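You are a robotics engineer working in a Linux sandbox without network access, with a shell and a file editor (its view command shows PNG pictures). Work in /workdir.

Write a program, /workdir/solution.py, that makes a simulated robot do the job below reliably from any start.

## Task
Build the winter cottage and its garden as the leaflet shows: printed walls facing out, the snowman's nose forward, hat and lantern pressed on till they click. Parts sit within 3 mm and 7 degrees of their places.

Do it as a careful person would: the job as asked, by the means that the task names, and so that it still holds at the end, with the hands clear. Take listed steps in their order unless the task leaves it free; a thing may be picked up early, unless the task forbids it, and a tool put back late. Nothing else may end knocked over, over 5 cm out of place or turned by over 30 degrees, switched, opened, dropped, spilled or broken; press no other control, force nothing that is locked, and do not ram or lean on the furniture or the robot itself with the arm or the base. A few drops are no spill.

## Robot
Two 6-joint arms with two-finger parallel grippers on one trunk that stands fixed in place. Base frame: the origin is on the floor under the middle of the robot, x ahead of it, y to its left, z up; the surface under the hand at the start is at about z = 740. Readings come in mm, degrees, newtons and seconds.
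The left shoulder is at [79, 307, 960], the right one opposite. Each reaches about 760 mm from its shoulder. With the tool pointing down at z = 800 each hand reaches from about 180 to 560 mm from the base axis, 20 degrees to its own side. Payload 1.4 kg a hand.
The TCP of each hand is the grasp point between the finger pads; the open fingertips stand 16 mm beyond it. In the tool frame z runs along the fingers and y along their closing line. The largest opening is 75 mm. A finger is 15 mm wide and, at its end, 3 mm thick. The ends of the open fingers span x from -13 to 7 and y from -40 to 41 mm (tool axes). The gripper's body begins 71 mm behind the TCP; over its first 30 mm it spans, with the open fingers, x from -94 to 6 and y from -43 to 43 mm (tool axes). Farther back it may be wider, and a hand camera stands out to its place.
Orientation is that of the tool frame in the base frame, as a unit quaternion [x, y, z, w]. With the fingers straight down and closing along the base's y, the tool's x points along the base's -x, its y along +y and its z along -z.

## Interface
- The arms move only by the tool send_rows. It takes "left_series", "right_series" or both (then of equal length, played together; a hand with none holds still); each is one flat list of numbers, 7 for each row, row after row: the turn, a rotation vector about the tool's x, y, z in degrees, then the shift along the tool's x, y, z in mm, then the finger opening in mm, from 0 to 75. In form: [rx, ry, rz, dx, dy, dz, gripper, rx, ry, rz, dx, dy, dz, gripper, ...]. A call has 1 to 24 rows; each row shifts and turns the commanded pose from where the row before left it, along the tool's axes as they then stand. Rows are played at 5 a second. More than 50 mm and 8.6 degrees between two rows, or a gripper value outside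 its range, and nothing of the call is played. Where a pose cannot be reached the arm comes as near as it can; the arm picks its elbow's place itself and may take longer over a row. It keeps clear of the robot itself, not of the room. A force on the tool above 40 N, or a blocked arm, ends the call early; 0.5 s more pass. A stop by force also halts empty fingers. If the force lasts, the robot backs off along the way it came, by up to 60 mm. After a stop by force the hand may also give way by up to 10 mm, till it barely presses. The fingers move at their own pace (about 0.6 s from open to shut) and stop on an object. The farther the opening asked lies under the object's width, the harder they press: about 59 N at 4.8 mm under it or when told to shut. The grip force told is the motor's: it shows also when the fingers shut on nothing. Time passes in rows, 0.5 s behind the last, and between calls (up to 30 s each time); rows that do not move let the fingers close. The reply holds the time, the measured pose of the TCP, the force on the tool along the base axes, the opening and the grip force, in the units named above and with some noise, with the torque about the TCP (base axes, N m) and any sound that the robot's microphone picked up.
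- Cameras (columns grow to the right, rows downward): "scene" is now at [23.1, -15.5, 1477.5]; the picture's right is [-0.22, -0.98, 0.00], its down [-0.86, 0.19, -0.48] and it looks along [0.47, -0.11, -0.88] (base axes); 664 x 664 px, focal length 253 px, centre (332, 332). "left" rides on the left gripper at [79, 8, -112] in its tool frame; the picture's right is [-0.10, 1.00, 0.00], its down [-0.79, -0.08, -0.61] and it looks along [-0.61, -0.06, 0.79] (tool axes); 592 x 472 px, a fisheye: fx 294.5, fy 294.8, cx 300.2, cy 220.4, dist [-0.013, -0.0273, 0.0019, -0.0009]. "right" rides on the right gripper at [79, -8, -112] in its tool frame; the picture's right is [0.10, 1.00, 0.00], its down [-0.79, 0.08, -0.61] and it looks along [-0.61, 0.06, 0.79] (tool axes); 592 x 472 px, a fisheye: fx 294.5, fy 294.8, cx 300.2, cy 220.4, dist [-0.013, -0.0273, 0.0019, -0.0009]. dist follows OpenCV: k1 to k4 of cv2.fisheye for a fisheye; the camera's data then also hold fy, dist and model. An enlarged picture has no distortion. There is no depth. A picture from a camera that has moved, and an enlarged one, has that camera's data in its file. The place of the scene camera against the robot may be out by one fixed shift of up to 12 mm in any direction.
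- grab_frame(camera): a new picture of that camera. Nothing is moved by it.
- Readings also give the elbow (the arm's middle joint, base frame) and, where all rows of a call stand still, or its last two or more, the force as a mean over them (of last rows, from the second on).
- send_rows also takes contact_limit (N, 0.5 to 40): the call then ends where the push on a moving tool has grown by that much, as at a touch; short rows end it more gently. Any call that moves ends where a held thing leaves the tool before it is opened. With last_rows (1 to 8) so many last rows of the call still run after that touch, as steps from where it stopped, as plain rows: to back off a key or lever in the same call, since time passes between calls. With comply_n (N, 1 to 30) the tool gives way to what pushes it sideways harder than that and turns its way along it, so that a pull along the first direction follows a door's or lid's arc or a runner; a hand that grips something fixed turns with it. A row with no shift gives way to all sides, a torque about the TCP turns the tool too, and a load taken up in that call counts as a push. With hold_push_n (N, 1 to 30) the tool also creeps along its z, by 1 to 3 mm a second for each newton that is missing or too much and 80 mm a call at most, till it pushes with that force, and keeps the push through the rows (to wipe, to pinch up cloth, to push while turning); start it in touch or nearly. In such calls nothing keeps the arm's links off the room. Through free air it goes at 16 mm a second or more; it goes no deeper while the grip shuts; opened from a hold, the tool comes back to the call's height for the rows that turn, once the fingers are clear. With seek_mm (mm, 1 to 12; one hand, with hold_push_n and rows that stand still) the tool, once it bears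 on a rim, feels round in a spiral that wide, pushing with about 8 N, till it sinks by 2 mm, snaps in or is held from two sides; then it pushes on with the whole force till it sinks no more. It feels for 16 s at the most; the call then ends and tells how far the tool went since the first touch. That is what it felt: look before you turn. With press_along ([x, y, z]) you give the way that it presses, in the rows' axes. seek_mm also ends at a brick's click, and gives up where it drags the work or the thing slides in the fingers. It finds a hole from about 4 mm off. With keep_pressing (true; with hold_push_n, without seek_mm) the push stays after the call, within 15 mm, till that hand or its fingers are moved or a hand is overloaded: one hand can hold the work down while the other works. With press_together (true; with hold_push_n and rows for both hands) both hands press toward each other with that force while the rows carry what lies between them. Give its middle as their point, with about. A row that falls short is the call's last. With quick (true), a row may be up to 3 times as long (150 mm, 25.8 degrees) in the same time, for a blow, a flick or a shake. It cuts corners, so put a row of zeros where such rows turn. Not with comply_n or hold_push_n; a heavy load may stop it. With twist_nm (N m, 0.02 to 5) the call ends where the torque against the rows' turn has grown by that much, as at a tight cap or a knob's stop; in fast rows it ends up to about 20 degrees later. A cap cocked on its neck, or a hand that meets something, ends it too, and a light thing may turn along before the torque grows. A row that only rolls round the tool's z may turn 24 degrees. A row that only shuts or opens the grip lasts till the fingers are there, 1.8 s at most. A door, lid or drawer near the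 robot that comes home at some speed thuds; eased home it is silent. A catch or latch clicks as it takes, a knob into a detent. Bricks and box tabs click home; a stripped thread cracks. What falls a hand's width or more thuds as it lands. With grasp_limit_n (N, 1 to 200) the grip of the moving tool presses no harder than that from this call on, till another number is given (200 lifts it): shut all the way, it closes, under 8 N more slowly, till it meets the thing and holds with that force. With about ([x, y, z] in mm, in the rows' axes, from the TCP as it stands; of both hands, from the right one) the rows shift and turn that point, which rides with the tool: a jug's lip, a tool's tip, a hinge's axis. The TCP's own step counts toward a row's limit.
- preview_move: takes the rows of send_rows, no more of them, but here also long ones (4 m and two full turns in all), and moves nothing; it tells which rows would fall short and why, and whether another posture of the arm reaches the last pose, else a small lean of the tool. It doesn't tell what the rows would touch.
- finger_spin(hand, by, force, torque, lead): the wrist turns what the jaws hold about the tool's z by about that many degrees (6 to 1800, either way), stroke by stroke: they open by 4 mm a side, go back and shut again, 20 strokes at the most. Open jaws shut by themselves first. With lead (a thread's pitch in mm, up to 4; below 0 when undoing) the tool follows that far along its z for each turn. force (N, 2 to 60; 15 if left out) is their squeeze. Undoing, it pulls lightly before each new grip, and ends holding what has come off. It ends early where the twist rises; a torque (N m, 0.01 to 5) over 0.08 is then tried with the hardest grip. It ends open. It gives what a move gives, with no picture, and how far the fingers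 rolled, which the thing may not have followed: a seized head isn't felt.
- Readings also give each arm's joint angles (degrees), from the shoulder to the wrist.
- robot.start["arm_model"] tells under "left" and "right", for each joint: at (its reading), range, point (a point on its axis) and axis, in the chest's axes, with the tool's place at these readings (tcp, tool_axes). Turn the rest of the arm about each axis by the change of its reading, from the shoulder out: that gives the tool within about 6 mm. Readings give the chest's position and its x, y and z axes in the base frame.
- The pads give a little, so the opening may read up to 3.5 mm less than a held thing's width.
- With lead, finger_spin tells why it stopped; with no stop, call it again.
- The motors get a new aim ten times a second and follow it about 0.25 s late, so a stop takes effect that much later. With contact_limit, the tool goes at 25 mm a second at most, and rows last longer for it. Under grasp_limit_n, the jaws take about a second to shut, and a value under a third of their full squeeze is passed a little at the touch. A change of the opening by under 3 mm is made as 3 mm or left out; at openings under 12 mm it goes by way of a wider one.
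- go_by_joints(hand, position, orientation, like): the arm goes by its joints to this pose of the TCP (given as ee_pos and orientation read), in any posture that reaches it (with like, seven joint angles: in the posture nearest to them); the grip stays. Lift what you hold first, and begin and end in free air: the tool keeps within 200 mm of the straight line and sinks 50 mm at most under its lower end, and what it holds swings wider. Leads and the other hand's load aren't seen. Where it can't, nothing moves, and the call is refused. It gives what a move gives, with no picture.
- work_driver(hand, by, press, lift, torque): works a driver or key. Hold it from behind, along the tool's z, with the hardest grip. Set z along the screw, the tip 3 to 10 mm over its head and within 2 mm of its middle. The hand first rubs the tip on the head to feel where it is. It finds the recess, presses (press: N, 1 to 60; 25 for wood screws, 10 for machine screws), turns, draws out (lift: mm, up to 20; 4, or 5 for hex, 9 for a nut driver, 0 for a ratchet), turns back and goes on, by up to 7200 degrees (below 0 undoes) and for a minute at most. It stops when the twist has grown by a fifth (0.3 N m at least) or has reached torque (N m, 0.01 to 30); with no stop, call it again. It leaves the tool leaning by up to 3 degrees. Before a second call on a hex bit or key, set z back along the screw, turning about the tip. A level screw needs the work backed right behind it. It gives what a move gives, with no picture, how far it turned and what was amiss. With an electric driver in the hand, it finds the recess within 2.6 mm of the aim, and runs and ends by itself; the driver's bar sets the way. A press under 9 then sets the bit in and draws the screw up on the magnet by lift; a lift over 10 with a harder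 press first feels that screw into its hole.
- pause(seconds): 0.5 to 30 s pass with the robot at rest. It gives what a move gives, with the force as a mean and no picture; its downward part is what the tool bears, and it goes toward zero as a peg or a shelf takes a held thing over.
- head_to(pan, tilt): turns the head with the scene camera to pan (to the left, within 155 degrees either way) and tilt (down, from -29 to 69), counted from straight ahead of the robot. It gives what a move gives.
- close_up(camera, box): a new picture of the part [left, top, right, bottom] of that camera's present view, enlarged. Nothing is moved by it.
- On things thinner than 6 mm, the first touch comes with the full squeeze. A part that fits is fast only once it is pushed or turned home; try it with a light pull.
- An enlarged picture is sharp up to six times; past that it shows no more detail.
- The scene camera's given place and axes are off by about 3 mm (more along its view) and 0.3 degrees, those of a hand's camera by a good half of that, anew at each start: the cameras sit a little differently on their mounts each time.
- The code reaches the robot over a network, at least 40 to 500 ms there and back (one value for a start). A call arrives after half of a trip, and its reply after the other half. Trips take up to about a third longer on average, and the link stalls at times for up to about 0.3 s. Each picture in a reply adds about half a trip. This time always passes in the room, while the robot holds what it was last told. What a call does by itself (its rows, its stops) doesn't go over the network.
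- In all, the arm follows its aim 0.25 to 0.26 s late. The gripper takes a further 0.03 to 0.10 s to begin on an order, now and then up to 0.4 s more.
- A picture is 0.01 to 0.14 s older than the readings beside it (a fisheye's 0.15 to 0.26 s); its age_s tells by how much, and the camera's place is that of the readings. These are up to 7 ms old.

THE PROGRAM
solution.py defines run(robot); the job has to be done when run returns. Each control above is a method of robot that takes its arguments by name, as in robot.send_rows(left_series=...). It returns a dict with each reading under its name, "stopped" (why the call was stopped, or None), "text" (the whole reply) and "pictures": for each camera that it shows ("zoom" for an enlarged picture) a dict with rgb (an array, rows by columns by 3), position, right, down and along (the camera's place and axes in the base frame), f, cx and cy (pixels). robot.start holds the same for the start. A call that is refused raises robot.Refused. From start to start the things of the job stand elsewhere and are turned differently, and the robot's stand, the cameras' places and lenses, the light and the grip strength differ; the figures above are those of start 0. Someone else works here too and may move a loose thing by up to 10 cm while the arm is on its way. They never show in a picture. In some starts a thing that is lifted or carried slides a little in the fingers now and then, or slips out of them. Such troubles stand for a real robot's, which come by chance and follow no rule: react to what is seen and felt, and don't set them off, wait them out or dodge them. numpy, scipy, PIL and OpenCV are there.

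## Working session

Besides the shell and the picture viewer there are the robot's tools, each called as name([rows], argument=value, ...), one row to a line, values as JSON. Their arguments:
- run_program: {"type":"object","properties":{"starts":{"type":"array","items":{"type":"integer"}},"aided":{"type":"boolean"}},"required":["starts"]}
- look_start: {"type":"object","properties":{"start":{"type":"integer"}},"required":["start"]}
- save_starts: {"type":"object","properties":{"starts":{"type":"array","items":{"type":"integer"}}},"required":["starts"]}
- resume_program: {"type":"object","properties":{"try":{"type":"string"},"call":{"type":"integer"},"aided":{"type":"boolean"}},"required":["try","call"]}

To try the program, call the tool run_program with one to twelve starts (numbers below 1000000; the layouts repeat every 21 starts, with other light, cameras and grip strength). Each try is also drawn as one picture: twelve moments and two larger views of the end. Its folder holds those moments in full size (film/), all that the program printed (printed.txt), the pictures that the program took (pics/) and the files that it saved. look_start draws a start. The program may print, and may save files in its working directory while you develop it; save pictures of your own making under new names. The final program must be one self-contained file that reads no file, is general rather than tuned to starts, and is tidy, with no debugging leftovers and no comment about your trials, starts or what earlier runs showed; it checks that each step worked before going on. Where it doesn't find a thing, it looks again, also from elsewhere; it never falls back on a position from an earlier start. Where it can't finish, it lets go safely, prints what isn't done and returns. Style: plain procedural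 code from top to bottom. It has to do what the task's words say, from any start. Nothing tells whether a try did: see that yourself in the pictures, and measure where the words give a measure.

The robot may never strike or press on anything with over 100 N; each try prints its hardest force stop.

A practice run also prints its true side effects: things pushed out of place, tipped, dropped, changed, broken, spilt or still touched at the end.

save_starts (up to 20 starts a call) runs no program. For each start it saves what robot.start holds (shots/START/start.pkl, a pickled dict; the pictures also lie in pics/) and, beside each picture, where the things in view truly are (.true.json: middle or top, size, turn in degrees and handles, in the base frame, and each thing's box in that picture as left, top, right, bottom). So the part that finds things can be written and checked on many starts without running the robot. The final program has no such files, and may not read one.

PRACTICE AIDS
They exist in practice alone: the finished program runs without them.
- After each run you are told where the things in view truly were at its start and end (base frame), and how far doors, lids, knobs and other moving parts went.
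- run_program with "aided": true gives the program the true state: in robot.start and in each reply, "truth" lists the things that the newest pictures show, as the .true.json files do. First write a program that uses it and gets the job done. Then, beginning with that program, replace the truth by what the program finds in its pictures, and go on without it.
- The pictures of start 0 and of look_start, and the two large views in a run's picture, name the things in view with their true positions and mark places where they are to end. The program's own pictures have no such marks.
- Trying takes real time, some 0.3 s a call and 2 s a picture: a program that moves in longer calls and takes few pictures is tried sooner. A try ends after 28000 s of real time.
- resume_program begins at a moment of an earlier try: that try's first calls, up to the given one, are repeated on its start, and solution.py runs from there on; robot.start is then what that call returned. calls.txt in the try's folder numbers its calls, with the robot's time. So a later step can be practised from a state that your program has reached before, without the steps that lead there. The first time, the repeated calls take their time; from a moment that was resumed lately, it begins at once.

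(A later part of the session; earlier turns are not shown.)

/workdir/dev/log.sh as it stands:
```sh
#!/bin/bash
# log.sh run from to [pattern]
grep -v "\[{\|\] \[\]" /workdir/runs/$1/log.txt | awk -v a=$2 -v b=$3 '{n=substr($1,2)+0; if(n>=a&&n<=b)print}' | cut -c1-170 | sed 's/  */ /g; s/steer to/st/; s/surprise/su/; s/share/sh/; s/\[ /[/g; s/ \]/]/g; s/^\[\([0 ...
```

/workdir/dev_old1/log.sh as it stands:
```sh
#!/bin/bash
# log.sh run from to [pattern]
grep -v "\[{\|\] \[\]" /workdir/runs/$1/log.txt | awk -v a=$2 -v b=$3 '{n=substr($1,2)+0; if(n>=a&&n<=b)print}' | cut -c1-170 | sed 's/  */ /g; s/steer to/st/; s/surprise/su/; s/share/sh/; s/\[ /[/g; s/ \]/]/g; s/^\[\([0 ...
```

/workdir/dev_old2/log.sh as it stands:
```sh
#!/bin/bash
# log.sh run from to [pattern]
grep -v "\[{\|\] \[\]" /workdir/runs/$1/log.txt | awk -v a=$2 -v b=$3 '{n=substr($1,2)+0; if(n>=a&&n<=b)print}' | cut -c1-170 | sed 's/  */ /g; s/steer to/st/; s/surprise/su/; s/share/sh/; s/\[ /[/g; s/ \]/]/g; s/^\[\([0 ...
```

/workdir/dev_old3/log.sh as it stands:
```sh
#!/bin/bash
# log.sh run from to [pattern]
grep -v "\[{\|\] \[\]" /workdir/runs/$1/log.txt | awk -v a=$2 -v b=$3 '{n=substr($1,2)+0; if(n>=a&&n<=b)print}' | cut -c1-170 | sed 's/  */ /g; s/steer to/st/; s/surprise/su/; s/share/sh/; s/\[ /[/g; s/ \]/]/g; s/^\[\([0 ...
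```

```bash
cd /workdir; cat dev/arm.py dev/room.py
```

```text
# ---------------------------------------------------------------- where a hand truly is

STIFFNESS = np.array([80, 80, 80, 10, 10, 10.0])  # N m per radian
FRICTION = np.array([0.34, 0.98, 0.45, 0.5, 0.6, 0.5])  # degrees by which a turning joint trails its aim
SCATTER = np.array([0.09, 0.1, 0.17, 0.17, 0.09, 0.09])  # degrees by which a short step goes astray
MIDDLE = np.array([450.0, 0, 760])
ERRORS = np.hstack([  # how far each unknown of an arm may be off: its stand, its camera's seat, then those of slack()
    (9, 9, 3), [0.007] * 3, [1.5] * 3, [0.004] * 3, [0.12] * 6, (1.5, 0.6, 0.7, 3.5, 1.8, 2.2), [0.3] * 4, [0.12] * 2,
    [0.07] * 3])
PASSING, OFFSETS = slice(12, 18), slice(18, 24)


def new_arm(start, hand):
    """What is known of an arm. Its joints' offsets turn the hand about the TCP of the start rather than shift it."""
    q, mixing = best_joints(start, hand), np.eye(len(ERRORS))
    arm = {"hand": hand, "q": q, "aim": q, "way": np.zeros(6), "bias": np.array([0, -0.2, 0, 0, 0, 0]), "opening": 75.0,
           "snapped": False, "width": start[hand + "_width"], "holds": None, "lens": make_view(start["pictures"][hand])}
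    mixing[:3, OFFSETS] = -levers(arm, q)
    arm.update(errors=np.hstack([0 * ERRORS[:-3], -0.13, -0.07, -0.03]), doubt=mixing @ np.diag(ERRORS ** 2) @ mixing.T,
               seat=inv(forward(hand, q)) @ arm["lens"]["T"])
    return arm


def slack(hand, q, way):
    """How the links stand off their motors per unit of: passing errors, offsets, sag, and play under load and motion."""
    points, axes, T = arm_frames(hand, q)
    lever = -np.cross(axes, apply(T, (-30, 0, -90)) - points)[:, 2]
    E = np.eye(6)
    return np.hstack([E, E, (E * lever / (300, 300, 300, 100, 100, 100))[:, 1:5], (E * np.tanh(lever / 15))[:, 3:5],
                      (E * way)[:, [0, 4, 5]]])


def stand(arm):
    return shifted(np.eye(4), MIDDLE, arm["errors"][:6])


def link_angles(arm):
    return arm["q"] + slack(arm["hand"], arm["q"], arm["way"]) @ arm["errors"][12:]


def tool_pose(arm):
    return stand(arm) @ forward(arm["hand"], link_angles(arm))


def camera_pose(arm):
    return tool_pose(arm) @ shifted(arm["seat"], arm["seat"][:3, 3], arm["errors"][6:12])


def carried(twists, start, end):
    """Twists (columns) about one point, told about another."""
    return np.vstack([twists[:3] + np.cross(twists[3:].T, end - start).T, twists[3:]])


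def camera_effects(arm, pivot):
    """The twist of the hand's camera about the pivot, per unit of each unknown."""
    points, axes, T = arm_frames(arm["hand"], link_angles(arm))
    joints = np.radians(np.vstack([np.cross(axes, pivot - points).T, axes.T]))
    return np.hstack([carried(np.eye(6), MIDDLE, pivot),
                      carried(np.kron(np.eye(2), T[:3, :3]), apply(T, arm["seat"][:3, 3]), pivot),
                      joints @ slack(arm["hand"], arm["q"], arm["way"])])


def camera_doubt(arm, pivot):
    effects = camera_effects(arm, pivot)
    return effects @ arm["doubt"] @ effects.T


def learn_errors(arm, pivot, own, found):
    """Updates an arm's unknowns from a fit of something whose place is known, but for the covariance own."""
    effects = camera_effects(arm, pivot)
    gain = arm["doubt"] @ effects.T @ np.linalg.inv(effects @ arm["doubt"] @ effects.T + own)
    rest = np.eye(len(ERRORS)) - gain @ effects
    doubt = rest @ arm["doubt"] @ rest.T + gain @ (found["cov"] + own) @ gain.T
    arm["errors"], arm["doubt"] = arm["errors"] - gain @ found["twist"], (doubt + doubt.T) / 2


def note_reply(arm, reply):
    """Takes in new readings; the passing errors fade with the way gone."""
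    q = best_joints(reply, arm["hand"])
    step = q - arm["q"]
    kept = np.ones(len(ERRORS))
    kept[PASSING] = np.exp(-np.linalg.norm(step) / 60) * np.where(np.abs(step) > 0.1, 0.9, 1)
    arm["errors"] = kept * arm["errors"]
    arm["doubt"] = arm["doubt"] * np.outer(kept, kept) + np.diag((1 - kept ** 2) * ERRORS ** 2)
    arm["q"], arm["width"] = q, reply[arm["hand"] + "_width"]
    arm["snapped"] = arm["snapped"] or "snap" in reply["text"]


# ---------------------------------------------------------------- moving

def sync_command(cell, arm):
    """Sets the arm's command to where the arm stands."""
    T, arm["aim"] = forward(arm["hand"], arm["q"]), arm["q"]
    try:
        note_reply(arm, cell["robot"].go_by_joints(
            hand=arm["hand"], position=T[:3, 3].tolist(), like=np.insert(arm["q"], 2, 0).tolist(),
            orientation=Rotation.from_matrix(T[:3, :3]).as_quat().tolist()))
    except cell["robot"].Refused as refusal:
        say("REFUSED", refusal)


def send_aims(cell, arm, aims, **options):
    """Sends the motors through these aims, a row or more for each. Returns why it was stopped, or None."""
    hand, rows = arm["hand"], []
    for aim in aims:
        for n in range(1, 60):
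            poses = [forward(hand, q) for q in np.linspace(arm["aim"], aim, n + 1)]
            steps = [inv(a) @ b for a, b in zip(poses, poses[1:])]
            steps = np.array([np.hstack([np.degrees(rotvec(step[:3, :3])), step[:3, 3]]) for step in steps])
            if np.linalg.norm(steps[:, :3], axis=1).max() < 8.5 and np.linalg.norm(steps[:, 3:], axis=1).max() < 49:
                break
        rows += [step + [float(arm["opening"])] for step in steps.tolist()]
        arm["aim"] = aim
    for part in np.array_split(np.array(rows), (len(rows) + 23) // 24):
        reply = cell["robot"].send_rows(**{hand + "_series": part.ravel().tolist()}, **options)
        note_reply(arm, reply)
        if reply["stopped"]:
            sync_command(cell, arm)
            return reply["stopped"]
    return None


def levers(arm, q, spot=(0, 0, 0)):
    """How a spot, given in the tool's axes, moves per degree of each joint."""
    points, axes, T = arm_frames(arm["hand"], q)
    return np.radians(np.cross(axes, apply(T, spot) - points)).T


def play(cell, arm, links, pushes=None, spot=(0, 0, 0), again=True):
    """Moves through these link angles. The aims lead by the joints' friction, and by what the pushes (N) need.

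    A move without pushes is a free one: it ends at rest, and teaches how far each joint stays off its aim hereabouts.
    Where it ends far off, a row has fallen short: the command is then set anew, and the rest is tried again.
    """
    at, way, motors, bias = link_angles(arm), arm["way"], arm["q"], arm["bias"]
    span = np.abs(np.array(links) - at).max(0)
    moved = span > (0.1, 0.05, 0.05, 0.05, 0.05, 0.05)
    first = (links[min(2, len(links) - 1)] - at) * moved
    aims = [motors + bias + 0.7 * FRICTION * np.sign(first) * (np.abs(first) > 0.05)] if pushes is None else []
    stretch, since, was = np.zeros(6), motors, way
    for k, q in enumerate(links):
        step = (q - at) * (np.abs(q - at) > 0.03) * moved
        back = step * stretch < 0
        stretch, since, was = step + stretch * ~back, np.where(back, motors, since), np.where(back, way, was)
        way, at = np.where(step != 0, np.sign(step), way), at + step
        motors = at - slack(arm["hand"], at, way) @ arm["errors"][12:]
        aims.append(motors + bias + np.sign(stretch) * FRICTION)
        if pushes is not None:
            aims[-1] = aims[-1] + np.degrees(np.degrees(pushes[k] @ levers(arm, at, spot)) / 1000 / STIFFNESS)
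    lead = aims[-1]
    if pushes is None:
        aims += [lead, motors + bias]
    stopped = send_aims(cell, arm, np.clip(aims, JOINT_RANGE[:, 0] + 0.5, JOINT_RANGE[:, 1] - 0.5))
    step, lag = arm["q"] - since, lead - arm["q"]
    arm["way"] = np.clip(was + step * (np.abs(step) > 0.05) / 0.13, -1, 1)
    if pushes is not None or stopped:
        return stopped
    miss = inv(forward(arm["hand"], motors)) @ forward(arm["hand"], arm["q"])
    miss = max(np.linalg.norm(miss[:3, 3]), 3 * np.degrees(np.linalg.norm(rotvec(miss[:3, :3]))))
    if miss > 5.5:
        say("ASTRAY", arm["hand"], "wanted", motors.round(1), "off", (arm["q"] - motors).round(1), round(miss, 1))
        sync_command(cell, arm)
        if again:
            return play(cell, arm, np.linspace(link_angles(arm), links[-1], 5)[1:], again=False) if miss < 40 else "fell short"
    else:
        turned, slipped = step * np.sign(stretch) > SCATTER, (step * stretch <= 0) & (np.abs(step) > 0.12)
        bias = bias + 0.35 * turned * (lag - np.sign(stretch) * FRICTION - bias) - 0.4 * slipped * step
        arm["bias"] = np.clip(bias, lag - FRICTION - SCATTER, lag + FRICTION + SCATTER).clip(-1, 1)
    return None


def on_arc(arm, q, spot, rise):
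    """The link angles q, with the shoulder alone turned so that a spot on the tool rises by so many mm."""
    return q + np.eye(6)[1] * rise / levers(arm, q, spot)[2, 1]


def inch(cell, arm, T, spot, within, above=0, per_degree=0.16):
    """Brings a spot on the tool to its place in the pose T by short steps of few joints. Returns the miss that is left.

    With above, it ends that much higher, where the shoulder alone will lower it onto its place.
    """
    misses = []
    while True:
        now, q = tool_pose(arm), link_angles(arm)
        effects = np.vstack([levers(arm, q, spot), arm_frames(arm["hand"], q)[1].T])
        miss = np.hstack([apply(now, spot) - apply(T, spot), np.degrees(rotvec(now[:3, :3] @ T[:3, :3].T))])
        weights = np.diag([1, 1, 1] + [per_degree] * 3)
        if above:
            arc = effects[:, 1] / effects[2, 1]
            miss, weights[:, 2] = miss - above * arc, -weights @ arc
            weights[2, 2] = 0.16
        effects, miss = weights @ effects, weights @ miss
        trace_inch(arm, miss)
        misses.append(np.linalg.norm(miss))
        stuck = len(misses) > 2 and misses[-1] > max(2.5, 0.8 * misses[-3])
        if misses[-1] < within * (0.92 + 0.08 * len(misses)) or misses[-1] > 12 or stuck or len(misses) > 6:
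            return misses[-1]
        choices = []
        for used in np.indices((2,) * 6).reshape(6, -1).T[1:]:
            step = np.linalg.solve((effects * used).T @ (effects * used) + 0.01 * np.eye(6), -(effects * used).T @ miss)
            astray = ((effects * used * SCATTER * (1.7, 1, 1, 1, 1, 1)) ** 2).sum()
            choices.append((((miss + effects @ step) ** 2).sum() + astray, step))
        step = min(choices, key=lambda choice: choice[0])[1]
        arm["asked"] = step
        play(cell, arm, [q + step] * 2)


def eased(length):
    """Shares of a way, row by row, with a soft start and a softer end; length is counted in full steps."""
    n = int(np.ceil(length)) + 3
    k = np.arange(n)
    speeds = np.minimum(np.minimum(1, 0.45 * (k + 1)), 0.09 * (n - k) ** 1.7)
    return np.cumsum(speeds) / speeds.sum()


def between(A, B, shares, pivot=(0, 0, 0)):
    """Poses on the way from A to B; the pivot, given in their own axes, goes straight."""
    start = apply(A, pivot)
    twist = np.hstack([apply(B, pivot) - start, rotvec(B[:3, :3] @ A[:3, :3].T)])
    return np.array([shifted(A, start, share * twist) for share in shares])


def joints_for(arm, poses):
    return inverse(arm["hand"], inv(stand(arm)) @ np.array(poses))


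def follow(cell, arm, poses, pushes=None, spot=(0, 0, 0)):
    return play(cell, arm, joints_for(arm, poses), pushes, spot)


def glide(cell, arm, T, step=20.0):
    """Moves the tool straight to the pose T, by about so many mm a row."""
    A = tool_pose(arm)
    length = max(np.linalg.norm(T[:3, 3] - A[:3, 3]) / step, np.degrees(np.linalg.norm(rotvec(T[:3, :3] @ A[:3, :3].T))) / 6)
    return follow(cell, arm, between(A, T, eased(length)))


def lifted(T, dz):
    return pose(None, (0, 0, dz)) @ T


def set_fingers(cell, arm, opening, **options):
    arm["opening"] = opening
    send_aims(cell, arm, [arm["aim"]], **options)
    return arm["width"]


def route(cell, arm, T, opening, gap):
    """Link angles, row by row, that take the hand with what it holds to the pose T, by this gap over everything."""
    hand = arm["hand"]
    cloud = hand_cloud(hand, max(arm["width"], opening))
    if arm["holds"]:
        thing = cell["things"][arm["holds"]]
        cloud = np.vstack([cloud, apply(thing["grip"], thing["form"]["skin"][::2, :3])])
    heights = widened(height_map(cell), 12)
    if np.linalg.norm((tool_pose(arm) - T)[:2, 3]) > 60:
        heights = np.maximum(heights, 98)
    ends = [wrist_place(hand, inv(stand(arm)) @ end) for end in (tool_pose(arm), T)]
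    for swing in (0, 50, 100, 150):
        places = np.linspace(*ends, 31)
        places[:, 1] += swing * np.sin(np.linspace(0, np.pi, 31)) ** 0.7
        for _ in range(2):
            poses = np.array([stand(arm) @ forward(hand, q) for q in joints_at(places)])
            points = placed(poses, cloud)
            lift = (height_at(heights, points) - points[..., 2]).max(1) + gap
            lift = np.maximum(gaussian_filter1d(maximum_filter1d(lift, 5), 1.0), lift).clip(0)
            places[:, 2] += np.minimum(np.maximum.accumulate(lift), np.maximum.accumulate(lift[::-1])[::-1])
        if not meets_trunk(arm, poses[2:-2], cloud[::2]).any():
            break
    places[3:-3, 1] = np.minimum(places[3:-3, 1], np.sqrt((REACH - 6) ** 2 - places[3:-3, 2] ** 2))
    rows = [ends[0]]
    for leg in (np.array([ends[0], places[0]]), places, np.array([places[-1], ends[1]])):
        steps = np.abs(np.diff(leg, axis=0))
        steps = np.maximum(np.linalg.norm(steps[:, :3] * (9, 1, 1), axis=1) / (42 if len(leg) > 2 else 25),
                           np.linalg.norm(steps[:, [0, 3, 4, 5]], axis=1) / 7.5)
        gone = np.hstack([0, np.cumsum(steps)])
        if gone[-1] > 0.02:
            rows += list(np.stack([np.interp(gone[-1] * eased(gone[-1]), gone, column) for column in leg.T], 1))
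    return joints_at(np.array(rows[1:] or rows))


def travel(cell, arm, T, opening=None):
    """Takes the hand to the pose T; after a stop it goes on higher up. Tells whether it got there."""
    if opening is not None:
        arm["opening"] = opening
    return any(not play(cell, arm, route(cell, arm, T, arm["opening"], gap)) for gap in (15, 35, 60))


def parking(hand):
    return pose(turn("z", 55 * SIDE[hand]) @ DOWN, (215, 520 * SIDE[hand], 965))


def park(cell, but=None):
    """Takes the hands out of the way."""
    for hand, arm in cell["arms"].items():
        if arm is not but and np.linalg.norm(tool_pose(arm)[:3, 3] - parking(hand)[:3, 3]) > 30:
            travel(cell, arm, parking(hand))


# ---------------------------------------------------------------- room for the hand

MAP_CORNER, MAP_SIZE = np.array([0, -750]), (950, 1450)
CLOUDS = {}


def hand_cloud(hand, opening):
    """Points all over the hand and wrist, in the tool's axes."""
    key = hand, int(np.ceil(opening / 2))
    if key not in CLOUDS:
        pieces = [piece["corners"] for piece in hand_shape(hand, 2 * key[1])["solids"]]
        pieces += [np.vstack([ring(r, z, 8, (89, 11 * SIDE[hand])) for r, z in ball(18, -123, -141, -105)]),
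                   np.vstack([ring(42, z, 8, (-44, 0)) for z in (-205, -145)])]
        CLOUDS[key] = np.vstack([np.vstack([corners, surface_points(corners, 5 if corners[:, 2].max() > 0 else 10)[:, :3]])
                                 for corners in pieces])
    return CLOUDS[key]


def placed(poses, cloud):
    return cloud @ poses[:, :3, :3].transpose(0, 2, 1) + poses[:, None, :3, 3]


def at_trunk(points, margin, floor=0):
    """Whether any of each row of points lies at or under the plate that carries the arms, or at their shoulders."""
    x, y, z = np.moveaxis(points, -1, 0)
    plate = (x < 164 + margin) & (np.abs(y) < 405 + margin) & (z < 860 + margin) & (z > floor)
    return (plate | (np.hypot(x - 72, np.abs(y) - 300) < 54 + margin) & (z < 1020)).any(-1)


def meets_trunk(arm, poses, cloud, leeway=0):
    """Whether the hand at each pose is too near the robot's body, either truly or as its motors read it."""
    points = placed(poses, cloud)
    meets = at_trunk(points, -2 - leeway)
    for k in np.nonzero(at_trunk(points, 40) & ~meets)[0]:
        read = forward(arm["hand"], joints_for(arm, poses[k]) - arm["errors"][OFFSETS])
        meets[k] = at_trunk(apply(read, cloud), 10 - 1.5 * leeway)
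    return meets


def relief(thing):
    """The top of a thing in mm over the table, on a grid of 1 mm: (where it lies on the map, heights)."""
    if thing.get("relief") is None or thing["relief"][0] is not thing["T"]:
        corners = apply(thing["T"], thing["form"]["corners"])[:, :2] - MAP_CORNER
        low = np.clip(corners.min(0), 0, MAP_SIZE).astype(int)
        high = np.clip(corners.max(0) + 2, 0, MAP_SIZE).astype(int)
        x, y = np.meshgrid(*(np.arange(a, b, dtype=np.float32) + c for a, b, c in zip(low, high, MAP_CORNER)), indexing="ij")
        heights = np.zeros(x.shape, np.float32)
        for piece in thing["form"]["solids"]:
            normals = piece["normals"] @ thing["T"][:3, :3].T
            top, bottom = np.full(x.shape, np.inf), np.full(x.shape, -np.inf)
            for (nx, ny, nz), offset in zip(normals, piece["offsets"] - normals @ thing["T"][:3, 3] - 0.3):
                z = -(nx * x + ny * y + offset) / (nz if abs(nz) > 1e-6 else 1e-6)
                top, bottom = (np.minimum(top, z), bottom) if nz > -1e-6 else (top, np.maximum(bottom, z))
            heights = np.maximum(heights, np.where(top >= bottom, top - TABLE, 0))
        thing["relief"] = thing["T"], np.s_[low[0]:high[0], low[1]:high[1]], heights.clip(0, 235).round().astype(np.uint8)
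    return thing["relief"][1:]


def height_map(cell, but=()):
    """The height of everything over the table; the neighbours' things at both sides count as a low wall."""
    heights = np.zeros(MAP_SIZE, np.uint8)
    if "band" in cell:
        heights[:, :int(cell["band"][0] - MAP_CORNER[1])] = heights[:, int(cell["band"][1] - MAP_CORNER[1]):] = 38
    for thing in standing(cell, but).values():
        where, top = relief(thing)
        heights[where] = np.maximum(heights[where], top)
    return heights


def widened(heights, by):
    return cv2.dilate(heights, cv2.getStructuringElement(cv2.MORPH_ELLIPSE, (2 * by + 1,) * 2))


def height_at(heights, points):
    i, j = (np.clip(points[..., k] - MAP_CORNER[k] + 0.5, 0, MAP_SIZE[k] - 1).astype(np.int32) for k in (0, 1))
    return heights[i, j] + np.float32(TABLE)


def room_maps(cell, but=()):
    """Height maps with a growing gap kept round the parts; the first must never be entered."""
    heights = height_map(cell, but)
    boards = height_map(cell, [name for name in cell["things"] if name not in BOARDS])
    parts = np.where(heights > boards, heights, 0)
    return np.stack([np.maximum(widened(boards, gap), np.where(widened(parts, gap) > 0, widened(parts, gap) + gap, 0))
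                     for gap in (2, 4, 7, 11)], -1)


def strain(arm, poses, leeway=0):
    """How awkward these tool poses are for the arm; infinite where it doesn't reach them with room to spare."""
    places = wrist_place(arm["hand"], inv(stand(arm)) @ poses)
    q = joints_at(places) - arm["errors"][OFFSETS]
    spare = np.minimum(q - JOINT_RANGE[:, 0], JOINT_RANGE[:, 1] - q) - (3, 3, 3, 9, 12, 5)
    spare[:, 0] = np.minimum(spare[:, 0], 2 * (82 - q[:, 0]))
    spare[:, 2] = REACH - np.hypot(places[:, 1], np.maximum(np.abs(places[:, 2]), places[:, 2] + 15))
    cost = 3 * np.exp(-spare.clip(0) / 12).sum(1) + ((q[:, 4] - 90) / 60) ** 2 + 0.3 * (q[:, 5] / 90) ** 2
    return np.where((spare > -leeway * np.array([1, 1, 4, 2, 2, 1])).all(1) & (places[:, 1] > 90 - 5 * leeway), cost, np.inf)


def pose_costs(arm, poses, opening, maps, leeway=0):
    """The cost of having the open hand at each pose, having come from above. Leeway eases the margins of a plan."""
    cost = strain(arm, poses, leeway)
    cloud = hand_cloud(arm["hand"], opening).astype(np.float32)
    for group in np.array_split(np.nonzero(np.isfinite(cost))[0], 1 + len(cost) // 400):
        points = placed(poses[group].astype(np.float32), cloud)
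        inside = (height_at(maps, points) + 0.5 - 0.7 * leeway > points[..., 2:]).any(1)
        cost[group] += np.where(inside[:, 0], np.inf, inside[:, 1:] @ (3, 1.5, 0.5))
        group = group[~inside[:, 0]]
        cost[group[meets_trunk(arm, poses[group], cloud[::4], leeway)]] = np.inf
    return cost
```

```bash
cd /workdir; cat dev/find.py; sed -n '/^def add_thing/,$p' dev/survey.py | head -175
```

```text
# ---------------------------------------------------------------- finding things by their colours

COLOURS = {  # log of red and of blue over green, and of brightness, against the table's wood; then their spreads
    "black": (-0.12, 0.23, -1.15, 0.09, 0.13, 0.6), "blue": (-0.4, 0.39, -0.45, 0.12, 0.11, 0.45),
    "gold": (0.04, -0.35, -0.29, 0.06, 0.11, 0.35), "green": (-0.38, -0.03, -0.72, 0.11, 0.11, 0.45),
    "hole": (-0.06, 0.12, -0.8, 0.12, 0.16, 0.5), "orange": (0.35, -0.45, -0.2, 0.2, 0.2, 0.45),
    "purple": (0.35, 0.71, -0.53, 0.12, 0.15, 0.45),
    "red": (0.75, 0.2, -0.8, 0.22, 0.2, 0.6), "snow": (-0.18, 0.29, 0.62, 0.06, 0.07, 0.18),
    "teal": (-0.64, 0.24, -0.47, 0.14, 0.1, 0.45), "white": (-0.12, 0.2, 0.15, 0.08, 0.09, 0.55),
    "wood": (0, 0, -0.1, 0.06, 0.07, 0.4), "yellow": (0.07, -0.62, -0.2, 0.09, 0.2, 0.55)}
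AREA = (150, 780, -580, 440)


def grid(x0, x1, y0, y1, step, z=0.0):
    x, y = np.meshgrid(np.arange(x0, x1 + 0.01, step), np.arange(y0, y1 + 0.01, step), indexing="ij")
    return np.stack([x, y, np.full(x.shape, float(z))], -1)


def wood_colour(view):
    uv = project(view, grid(220, 700, -480, 260, 5, TABLE))
    rgb = sample(view["rgb"], uv)[in_picture(view, uv)]
    wood = (rgb[:, 0] > 1.25 * rgb[:, 2]) & (rgb[:, 1] > 1.1 * rgb[:, 2]) & (rgb[:, 0] > rgb[:, 1]) & (rgb[:, 1] > 40)
    return np.median(rgb[wood], 0) if wood.sum() > 10 else np.array([148.0, 120, 88])


def likeness(view, points, materials):
    """How much the picture looks like the material at each point (0 to 1); points has two leading axes."""
    if "wood" not in view:
        view["wood"] = wood_colour(view)
    uv = project(view, points)
    tone = np.log((sample(view["rgb"], uv) + 10) / (view["wood"] + 10))
    hue = np.stack([tone[..., 0] - tone[..., 1], tone[..., 2] - tone[..., 1], tone.mean(-1)], -1)
    colour = np.array([COLOURS[m] for m in materials])
    return in_picture(view, uv) / (1 + (((hue - colour[:, :3]) / colour[:, 3:]) ** 2).sum(-1) ** 2 / 16)


def colour_match(view, form, T, screens=(), shifts=np.zeros((1, 3))):
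    """For each shift of the pose: how far the shape shows its colours, and how far they end at its outline."""
    rng = np.random.default_rng(0)
    eye = view["T"][:3, 3]
    local = apply(inv(T), eye)
    way = local - form["skin"][:, :3]
    way /= np.linalg.norm(way, axis=1, keepdims=True)
    facing = (way * form["skin"][:, 3:]).sum(1)
    picked = np.nonzero((form["materials"] != "") & (facing > rng.uniform(0.1, 0.9, len(facing))))[0]
    picked = np.hstack([rng.permutation(picked[form["materials"][picked] == material])[:200]
                        for material in np.unique(form["materials"])])
    picked = picked[~hidden(form["solids"], local, form["skin"][picked, :3], -0.4)]
    inner, way, materials = form["skin"][picked, :3], way[picked], form["materials"][picked]
    aside = np.cross(way, rng.standard_normal(way.shape))
    rim = 2.5 + 0.06 * form["radius"]
    outer = inner + 2 * rim * aside / np.linalg.norm(aside, axis=1, keepdims=True)
    beside = ~hidden(form["solids"], local, outer - 300 * way, 0.5 * rim)
    inner, outer = apply(T, inner), apply(T, outer)
    seen = ~covered(screens, eye, inner) & in_picture(view, project(view, inner))
    if seen.sum() < max(6, 0.3 * len(seen)):
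        return np.zeros(len(shifts))
    beside = rng.permutation(np.nonzero(beside & seen & ~covered(screens, eye, outer))[0])[:70]
    score, total = 0, 0
    for material in np.unique(materials[seen]):
        own = np.nonzero(seen & (materials == material))[0]
        weight = len(own) ** 0.3
        score = score + weight * likeness(view, inner[own[:60]] + shifts[:, None], [material]).mean(1)
        total += weight
    spill = likeness(view, outer[beside] + shifts[:, None], materials[beside]).mean(1) if len(beside) else 0.3
    return score / total * (1 - spill) * (0.6 + 0.4 * seen.mean())


def colour_spots(view, material, size, height, screens, count):
    """The places where a blob of this material and size shows best. height(points) is its level, or 0 to skip."""
    step = max(2.0, size / 5)
    points = grid(*AREA, step)
    points[..., 2] = height(points)
    image = np.where(points[..., 2] > 0, likeness(view, points, [material]), 0).astype(np.float32)
    image = cv2.GaussianBlur(image, (0, 0), 0.3 * size / step) - 0.6 * cv2.GaussianBlur(image, (0, 0), size / step)
    peak = (image >= cv2.dilate(image, np.ones((2 * int(0.5 * size / step) + 1,) * 2))) & (image > 0.04)
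    spots = points[peak][np.argsort(-image[peak])[:300]]
    return spots[~covered(screens, view["T"][:3, 3], spots)][:count]


def match_near(view, form, poses, reach, screens):
    """The best of these poses, each shifted by up to reach mm: (score, pose)."""
    shifts = grid(-reach, reach, -reach, reach, reach / 3).reshape(-1, 3)
    found = []
    for T in poses:
        scores = colour_match(view, form, T, screens, shifts)
        found.append((scores.max(), pose(None, shifts[scores.argmax()]) @ T))
    return max(found, key=lambda entry: entry[0])


def onto_spot(view, form, material, T, spot):
    """The pose T, shifted level till its patches of this material lie in the line of sight to the spot."""
    rows = form["skin"][form["materials"] == material]
    ray = spot - view["T"][:3, 3]
    weights = np.maximum(-rows[:, 3:] @ T[:3, :3].T @ ray, 1e-3)
    middle = apply(T, np.average(rows[:, :3], 0, weights))
    return pose(None, spot + ray * (middle[2] - spot[2]) / ray[2] - middle) @ T


def fit_shape(views, form, T, cov, screens=(), search=True):
    return fit(views, lambda view, now: visible_marks(form, now, view["T"][:3, 3], screens), T,
               apply(T, form["centre"]), cov, search)


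def heading(T):
    return np.degrees(np.arctan2(T[1, 0], T[0, 0]))


def find_board(view, form, material, size, anchor, z, yaws):
    """Finds a board, with what stands in it, by a blob of a material that lies at the anchor."""
    found = [(0.0, None)]
    for spot in colour_spots(view, material, size, lambda _: z + anchor[2], (), 5):
        poses = [pose(turn("z", yaw), spot) @ pose(None, -np.array(anchor, float)) for yaw in yaws]
        score, T = match_near(view, form, poses, 0.5 * size, ())
        found.append(match_near(view, form, [T @ pose(turn("z", a)) for a in (-6, -3, 0, 3, 6)], 0.15 * size, ()))
    return max(found, key=lambda entry: entry[0])
def add_thing(cell, name, kind, T, on=None):
    cell["things"][name] = {"kind": kind, "form": cell["forms"][kind], "T": T, "on": on, "home": T, "last": T, "done": False,
                            "failed takes": [], "failed puts": [], "failed stops": [], "haunts": [], "not at": [],
                            "unseen": 0, "sure": False}


def standing(cell, but=()):
    """The things whose place is known and that no hand holds."""
    return {name: thing for name, thing in cell["things"].items()
            if name not in but and thing["T"] is not None and thing["on"] not in SIDE}


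def screens_of(cell, but=(), margin=1.0):
    return [(thing["form"], thing["T"], -0.2 if name in BOARDS else margin)
            for name, thing in standing(cell, but).items()]


def ground(cell, points):
    """The height of the table or board under each point."""
    z = np.full(np.shape(points)[:-1], TABLE)
    for name, thing in standing(cell).items():
        if name in BOARDS:
            local = np.abs(apply(inv(thing["T"]), points)[..., :2])
            z = np.where((local < thing["form"]["corners"].max(0)[:2]).all(-1), thing["T"][2, 3], z)
    return z


def at_rest(form, R, z):
    return pose(R, (0, 0, z - (form["corners"] @ R[2]).min()))


def on_table(cell, view, spot, size, screens):
    """Whether a spot lies on the base or amid this table's wood, rather than on the leaflet or at a neighbour's."""
    if ground(cell, spot) > TABLE:
        return True
    around = ring(min(0.6 * size + 12, 50), spot[2], 36, spot[:2])
    around = around[~covered(screens, view["T"][:3, 3], around) & in_picture(view, project(view, around))]
    return size > 50 or len(around) > 8 and np.mean(likeness(view, around[None], ["wood"]) > 0.3) > 0.5


def middle_of(thing, T=None):
    return apply(thing["T"] if T is None else T, thing["form"]["centre"])


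def trust(thing, T):
    """A factor that falls with each close look that didn't find the part about there."""
    return 0.55 ** sum(np.linalg.norm((middle_of(thing, T) - place)[:2]) < 14 for place in thing["not at"])


def forget(thing):
    """Notes that a part isn't where it was thought."""
    thing["not at"].append(middle_of(thing))
    thing.update(last=thing["T"], T=None, on=None)


def find_part(cell, view, name, screens=()):
    """Looks for a part all over a view: (score, pose, what it stands in)."""
    thing = cell["things"][name]
    form, (material, size, rests) = thing["form"], RESTS[thing["kind"]]
    screens = list(screens) + screens_of(cell, [name], 2.0)
    turns = [turn("x", a) @ turn("y", b) for a, b in rests]
    patch = form["skin"][form["materials"] == material, :3].mean(0)
    level = apply(at_rest(form, turns[0], 0), patch)[2]
    snow = TABLE + BOARDS["base"] if material == "white" else np.inf
    spots = colour_spots(view, material, size, lambda p: (ground(cell, p) + level) * (ground(cell, p) < snow), screens, 30)
    reach = max(size, form["radius"])
    found = []
    for spot in [spot for spot in spots if on_table(cell, view, spot, size, screens)][:4 + len(thing["not at"])]:
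        for R in turns:
            yaws = [0] if thing["kind"] in ROUND and abs(R[2, 2]) > 0.99 else range(0, 360, 20)
            start = at_rest(form, R, spot[2] - level)
            poses = [onto_spot(view, form, material, pose(turn("z", yaw)) @ start, spot) for yaw in yaws]
            score, T = match_near(view, form, poses, 0.25 * reach, screens)
            poses = [shifted(T, apply(T, form["centre"]), np.radians([0, 0, 0, 0, 0, a])) for a in (0, -7, 7)]
            score, T = match_near(view, form, poses[:len(yaws)], 0.08 * reach, screens)
            T[2, 3] += ground(cell, apply(T, form["centre"])) + level - spot[2]
            found.append((score, T, None, 1.0 if R is turns[0] else 0.75))
    if thing["kind"] in HOLES:
        for x, y in HOLDER_HOLES:
            T = cell["things"]["holder"]["T"] @ pose(None, (x, y, -HOLDER_DEPTH))
            found.append(match_near(view, form, [T], 1.5, screens) + ("holder", 1.2))
    judged = [(0.0, None, None)]
    for score, T, on, habit in sorted(found, key=lambda entry: -entry[0] * entry[3] * trust(thing, entry[1]))[:5]:
        if score > max(0.15, judged[0][0]):
            tilt = 0.2 if abs(T[2, 2]) > 0.99 else 2
            edges = fit_shape([view], form, T, spread((1.5, 1.5, 0.3), (tilt, tilt, 6)), screens)
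            score = colour_match(view, form, edges["T"], screens)[0] * (0.2 + edges["share"]) * habit * trust(thing, T)
            judged = sorted(judged + [(score, edges["T"], on)], key=lambda entry: -entry[0])
    return judged[0]


def find_base(cell, view):
    form = cell["forms"]["base"]
    score, T = find_board(view, form, "snow", 150, (0, 0, 0), TABLE + BOARDS["base"], range(0, 360, 10))
    if T is None:
        return None
    fits = [fit_shape([view], form, T @ pose(turn("z", a)), spread(8, (0.3, 0.3, 3))) for a in (0, 180)]
    best = fit_shape([view], form, max(fits, key=lambda f: f["share"])["T"], spread(8, (0.3, 0.3, 1)), search=False)
    return best["T"] if best["share"] > 0.5 else None


def find_rack(cell, view):
    """Finds the rack, and tells the walls in it apart by their prints."""
    forms = cell["forms"]
    kinds = ["side wall", "side wall", "door gable", "window gable"] + ["fence"] * 4
    slots = [pose(None, (x, y, 0)) for x, y in RACK_SLOTS]
    filled = joined([(forms["rack"], np.eye(4))] + [(forms[kind], T) for kind, T in zip(kinds, slots)])
    score, T = find_board(view, filled, "blue", 100, (-52, 10, 35), TABLE + BOARDS["rack"], range(-140, -39, 10))
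    if T is None:
        return False
    T = fit_shape([view], filled, T, spread((5, 5, 0.3), (0.2, 0.2, 2)))["T"]
    add_thing(cell, "rack", "rack", T)
    for i, slot in enumerate(slots):
        if i < 4:
            screens = screens_of(cell)
            kinds[i] = max(WALLS, key=lambda kind: colour_match(view, forms[kind], T @ slot, screens)[0]
                           + 0.25 * (kind == kinds[i]))
        number = " %d" % kinds[:i + 1].count(kinds[i]) if kinds[i] in ("side wall", "fence") else ""
        add_thing(cell, kinds[i] + number, kinds[i], T @ slot, "rack")
    return all(name in cell["things"] for name in ("door gable", "window gable", "side wall 2"))


def find_holder(cell, view):
    forms = cell["forms"]
    holes = [pose(None, (x, y, -HOLDER_DEPTH)) for x, y in HOLDER_POSTS]
    filled = joined([(forms["holder"], np.eye(4))] + [(forms["gate post"], T) for T in holes])
    anchor = HOLDER_POSTS[0] + (18,)
    score, T = find_board(view, filled, "red", 20, anchor, TABLE + BOARDS["holder"], range(-170, -9, 8))
    if T is not None:
        T = fit_shape([view], filled, T, spread((2, 2, 0.3), (0.2, 0.2, 2.5)))["T"]
        add_thing(cell, "holder", "holder", T)
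        for i, hole in enumerate(holes):
            add_thing(cell, "gate post %d" % (i + 1), "gate post", T @ hole, "holder")
    return T is not None


def find_front(view, band):
    """How far ahead the table begins."""
    points = grid(150, 450, *band, 5, TABLE)
    wood = cv2.erode((likeness(view, points, ["wood"]) > 0.3).astype(np.uint8), np.ones((3, 3)))
    return np.percentile(points[wood.argmax(0), 0, 0], 75)


def find_leaflet(cell, view):
    form, screens = cell["forms"]["leaflet"], screens_of(cell)
    back = apply(cell["things"]["base"]["T"], cell["forms"]["base"]["corners"])[:, 0].max()
    fits = [fit_shape([view], form, pose(turn("z", -93), (back + x, y, TABLE)), spread((25, 30, 0.5), (0.5, 0.5, 6)), screens)
            for x in (50, 120) for y in (-160, -90, -20, 50)]
    T = max(fits, key=lambda found: found["share"])["T"]
    add_thing(cell, "leaflet", "leaflet", fit_shape([view], form, T, spread((8, 8, 0.5), (0.5, 0.5, 2)), screens)["T"])
```

```bash
cd /workdir; dev/log.sh 028_start25 417 512 | cut -c1-190 | grep -v "^[0-9]* \(base\|inch\)" | head -80
```

```text
417 CHECKPOINT snowman head cpu 51 MB 234
417 plan snowman head right None 20.4 [23. 23. 139. 25. 83. 46.]
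422 fit base sh 0.97 n 213 su 1.1 d [-1.5 0. 0.2] [0. 0.1 0.2]
423 fit snowman head sh 0.56 n 105 col 0.50 su 1.0 d [-0.9 0.5 -0.] [-0. 0. 0.6]
423 vs snowman head true-mine [0.8 -0.6 0.6] tilt 0/0 yaw 86/86 foot,top [0.1 0.1]
423 other snowman head 0.37 against 0.38 [-0. 0. 0.] (np.float64(-29.9539324700207), np.float64(86.41586818523099), np.float64(0.9999999995761557))
426 gripped snowman head 18.9 20.6
431 fit holder sh 0.80 n 327 su 0.9 d [-0.7 0.3 0.] [-0. -0.1 -0.3]
431 fit held snowman head sh 0.63 n 100 col 0.00 su 1.4 d [0.7 1. 0.1] [-0.4 0.5 3.9]
431 vs snowman head true-mine [0.8 0.9 0.2] tilt 1/1 yaw -177/-176 foot,top [-0.2 0.5]
433 st [0 0 -2] off [2. -0.4 -0.7] [-2.3, 0.2, 5.4] 18.9
436 plan snowman head right goal 3.4 [13. 10. 152. 18. 100. 93.]
439 fit base sh 0.98 n 88 su 0.5 d [0.5 0.3 0.] [0. 0. 0.]
440 fit snowman head sh 0.64 n 121 col 0.59 su 0.4 d [-0.1 -0.4 -0.] [-0. -0. -0.3]
440 vs snowman head true-mine [0.6 -0.2 0.5] tilt 0/0 yaw 179/180 foot,top [0. 0.]
440 other snowman head 0.66 against 0.50 [-0. 0. -0.] (np.float64(-179.82144516993694), np.float64(179.68333729180273), np.float64(0.9999999856868486))
440 plan snowman head right goal 3.4 [14. 10. 152. 19. 100. 93.]
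442 fit base sh 0.98 n 93 su 0.9 d [0.2 -0.6 0.1] [-0. -0. -0.1]
443 fit snowman head sh 0.63 n 121 col 0.62 su 0.8 d [-0.7 -0.3 -0.1] [-0. -0. -0.3]
443 vs snowman head true-mine [0.7 -0.1 0.6] tilt 0/0 yaw 179/180 foot,top [0.1 0.1]
443 other snowman head 0.61 against 0.52 [-0. 0. 0.] (np.float64(179.1412611001957), np.float64(179.87010481796042), np.float64(0.9999999598158436))
443 plan snowman head right goal 3.4 [14. 10. 152. 19. 100. 94.]
445 fit base sh 0.98 n 89 su 0.9 d [-0.4 0.4 -0.1] [0. 0.1 0.1]
446 fit snowman head sh 0.66 n 121 col 0.60 su 0.6 d [-0.6 -0. -0.1] [-0. -0. 0.5]
446 vs snowman head true-mine [0.6 0. 0.6] tilt 0/0 yaw 179/180 foot,top [0.1 0.1]
446 other snowman head 0.52 against 0.52 [-0. -0. 0.] (np.float64(179.11425064960318), np.float64(179.67290577889014), np.float64(0.999999979110811))
449 MISSED snowman head
450 plan snowman head left goal 7.4 [67. 68. 52. 38. 70. -39.]
455 fit holder sh 0.78 n 349 su 0.9 d [1.1 0. 0.8] [-0.1 -0.1 0.4]
456 fit snowman head sh 0.74 n 131 col 0.64 su 0.5 d [-0.1 -0.3 -0.1] [0. -0.1 -0.5]
456 vs snowman head true-mine [0.7 0.4 0.7] tilt 0/0 yaw 179/179 foot,top [0.2 0.2]
456 other snowman head 0.71 against 0.60 [0. 0. 0.] (np.float64(-20.041998217300026), np.float64(179.16290706774902), np.float64(0.9999999670893889))
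456 plan snowman head right goal 3.7 [20. 10. 152. 13. 81. -60.]
461 fit base sh 0.98 n 138 su 1.1 d [0.4 -0.9 -0.1] [-0.1 -0. -0.2]
462 fit snowman head sh 0.38 n 121 col 0.49 su 0.2 d [-0.1 0. -0.] [0. -0. -0.8]
462 vs snowman head true-mine [1.9 5.3 0.6] tilt 0/0 yaw 179/-21 foot,top [0.1 0.1]
462 other snowman head 0.51 against 0.29 [-0. -0. 0.] (np.float64(178.66014983964058), np.float64(-20.884018839286586), np.float64(0.9999999726722048))
462 plan snowman head left goal 7.9 [67. 68. 51. 39. 70. -40.]
467 fit holder sh 0.76 n 346 su 0.5 d [1. 0.2 0.2] [-0. -0.1 0.1]
468 fit snowman head sh 0.75 n 131 col 0.66 su 0.7 d [0.2 -0.6 -0.1] [0. -0. 0.3]
468 vs snowman head true-mine [0.6 0.1 0.6] tilt 0/0 yaw 179/179 foot,top [0.1 0.1]
468 other snowman head 0.69 against 0.63 [0. 0. 0.] (np.float64(-13.420350773997631), np.float64(178.96370101563755), np.float64(0.9999999533375443))
468 plan snowman head right goal 3.7 [20. 10. 152. 14. 81. -66.]
473 fit holder sh 0.82 n 293 su 1.0 d [-0.1 0.3 -0.4] [0.1 -0. -0.4]
474 fit snowman head sh 0.43 n 121 col 0.49 su 0.6 d [-0.6 0.3 -0.] [0. 0. -0.7]
474 vs snowman head true-mine [1.8 5.7 0.5] tilt 0/0 yaw 179/-14 foot,top [0. 0.]
474 other snowman head 0.59 against 0.31 [-0. 0. 0.] (np.float64(-179.78383081488363), np.float64(-14.079186632429597), np.float64(0.9999999799309766))
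474 plan snowman head left goal 7.3 [67. 67. 52. 37. 70. -39.]
479 fit holder sh 0.76 n 353 su 0.6 d [-0.8 -0.5 0.2] [-0. -0. 0.2]
480 fit snowman head sh 0.76 n 131 col 0.64 su 0.9 d [0.6 -0.7 -0.1] [0. -0.1 -1.2]
480 vs snowman head true-mine [1.2 0.3 0.6] tilt 0/0 yaw 179/179 foot,top [0.2 0.1]
480 other snowman head 0.67 against 0.62 [-0. -0. 0.] (np.float64(-20.09738874314501), np.float64(179.031342774258), np.float64(0.9999999776160059))
482 gripped snowman head 19.2 21.8
487 fit base sh 0.91 n 262 su 0.3 d [0.1 -0.2 0.5] [-0.1 -0. 0.]
487 fit snowman body sh 0.73 n 153 col 0.20 su 0.4 d [-0.1 0.1 0.] [-0. -0. -0.]
487 vs snowman body true-mine [0.4 -0.2 0.2] tilt 0/0 yaw -97/-50 foot,top [-0. -0.5]
487 fit held snowman head sh 0.73 n 112 col 0.00 su 0.7 d [0.3 0.3 -0.3] [0.3 -0. 1.]
487 vs snowman head true-mine [-2.1 0.6 -0.7] tilt 1/0 yaw -48/-49 foot,top [-1.2 -1.3]
490 fit base sh 0.91 n 261 su 0.4 d [-0.1 -0.2 0.1] [-0. 0. 0.]
490 fit snowman body sh 0.75 n 127 col 0.55 su 0.9 d [-0.3 0.1 -0.] [-0. -0. -0.]
490 vs snowman body true-mine [0.7 -0.3 0.3] tilt 0/0 yaw -97/-50 foot,top [0. -0.5]
490 fit held snowman head sh 0.74 n 112 col 0.00 su 0.7 d [0.4 0.3 -0.4] [0.3 0. 1.3]
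490 vs snowman head true-mine [-1.5 -1.4 0.8] tilt 1/0 yaw -50/-50 foot,top [0.3 1.3]
492 dip to [0 0 24 0 0] off [0.1 2.1 22.1]
493 st [0.1 2.1 18.] off [0.2 0.1 23.1] [2.3, -5.2, 1.0] 19.2
493 touch -0.5 trim [0.2 0. -0.5]
494 st [-0.2 0.2 30.] off [-1.4 0.4 30.2] [-5.1, 12.3, -1.1] 19.2
497 fit base sh 0.91 n 262 su 0.7 d [-0.6 -0.4 0.1] [-0. 0. -0.1]
497 fit snowman body sh 0.75 n 141 col 0.84 su 0.2 d [-0.1 -0. 0.] [0. -0. 0.]
497 vs snowman body true-mine [0.7 -0.3 0.2] tilt 0/0 yaw -98/-50 foot,top [-0. -0.5]
497 fit held snowman head sh 0.70 n 112 col 0.00 su 0.8 d [0.4 0.3 -0.4] [0.5 0.2 1.]
497 vs snowman head true-mine [-1.9 -0.5 0.8] tilt 1/0 yaw -50/-50 foot,top [0.3 1.2]
501 dip to [0 0 24 0 0] off [0.1 2.4 18.6]
502 st [0.1 2.4 18.] off [-1.6 4.4 13.5] [1.9, -2.8, -0.6] 19.2
503 st [0. 0. 6.5] off [-0.6 0.4 6.2] [-0.6, -1.6, 2.6] 18.9
504 st [-0.3 0.2 -2.] off [0.3 -0.2 -1.7] [2.1, -7.7, 7.1] 18.9
504 IN snowman head attempt 1 high -1.7
508 fit base sh 0.92 n 267 su 0.4 d [-0.5 -0.5 0.] [-0. 0. -0.1]
509 fit snowman head sh 0.66 n 111 col 0.44 su 0.6 d [0.1 -0.1 0.7] [-0. -0.1 0.7]
509 vs snowman head true-mine [-0. -0.2 0.2] tilt 0/0 yaw -49/-49 foot,top [-0.2 -0.3]
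```

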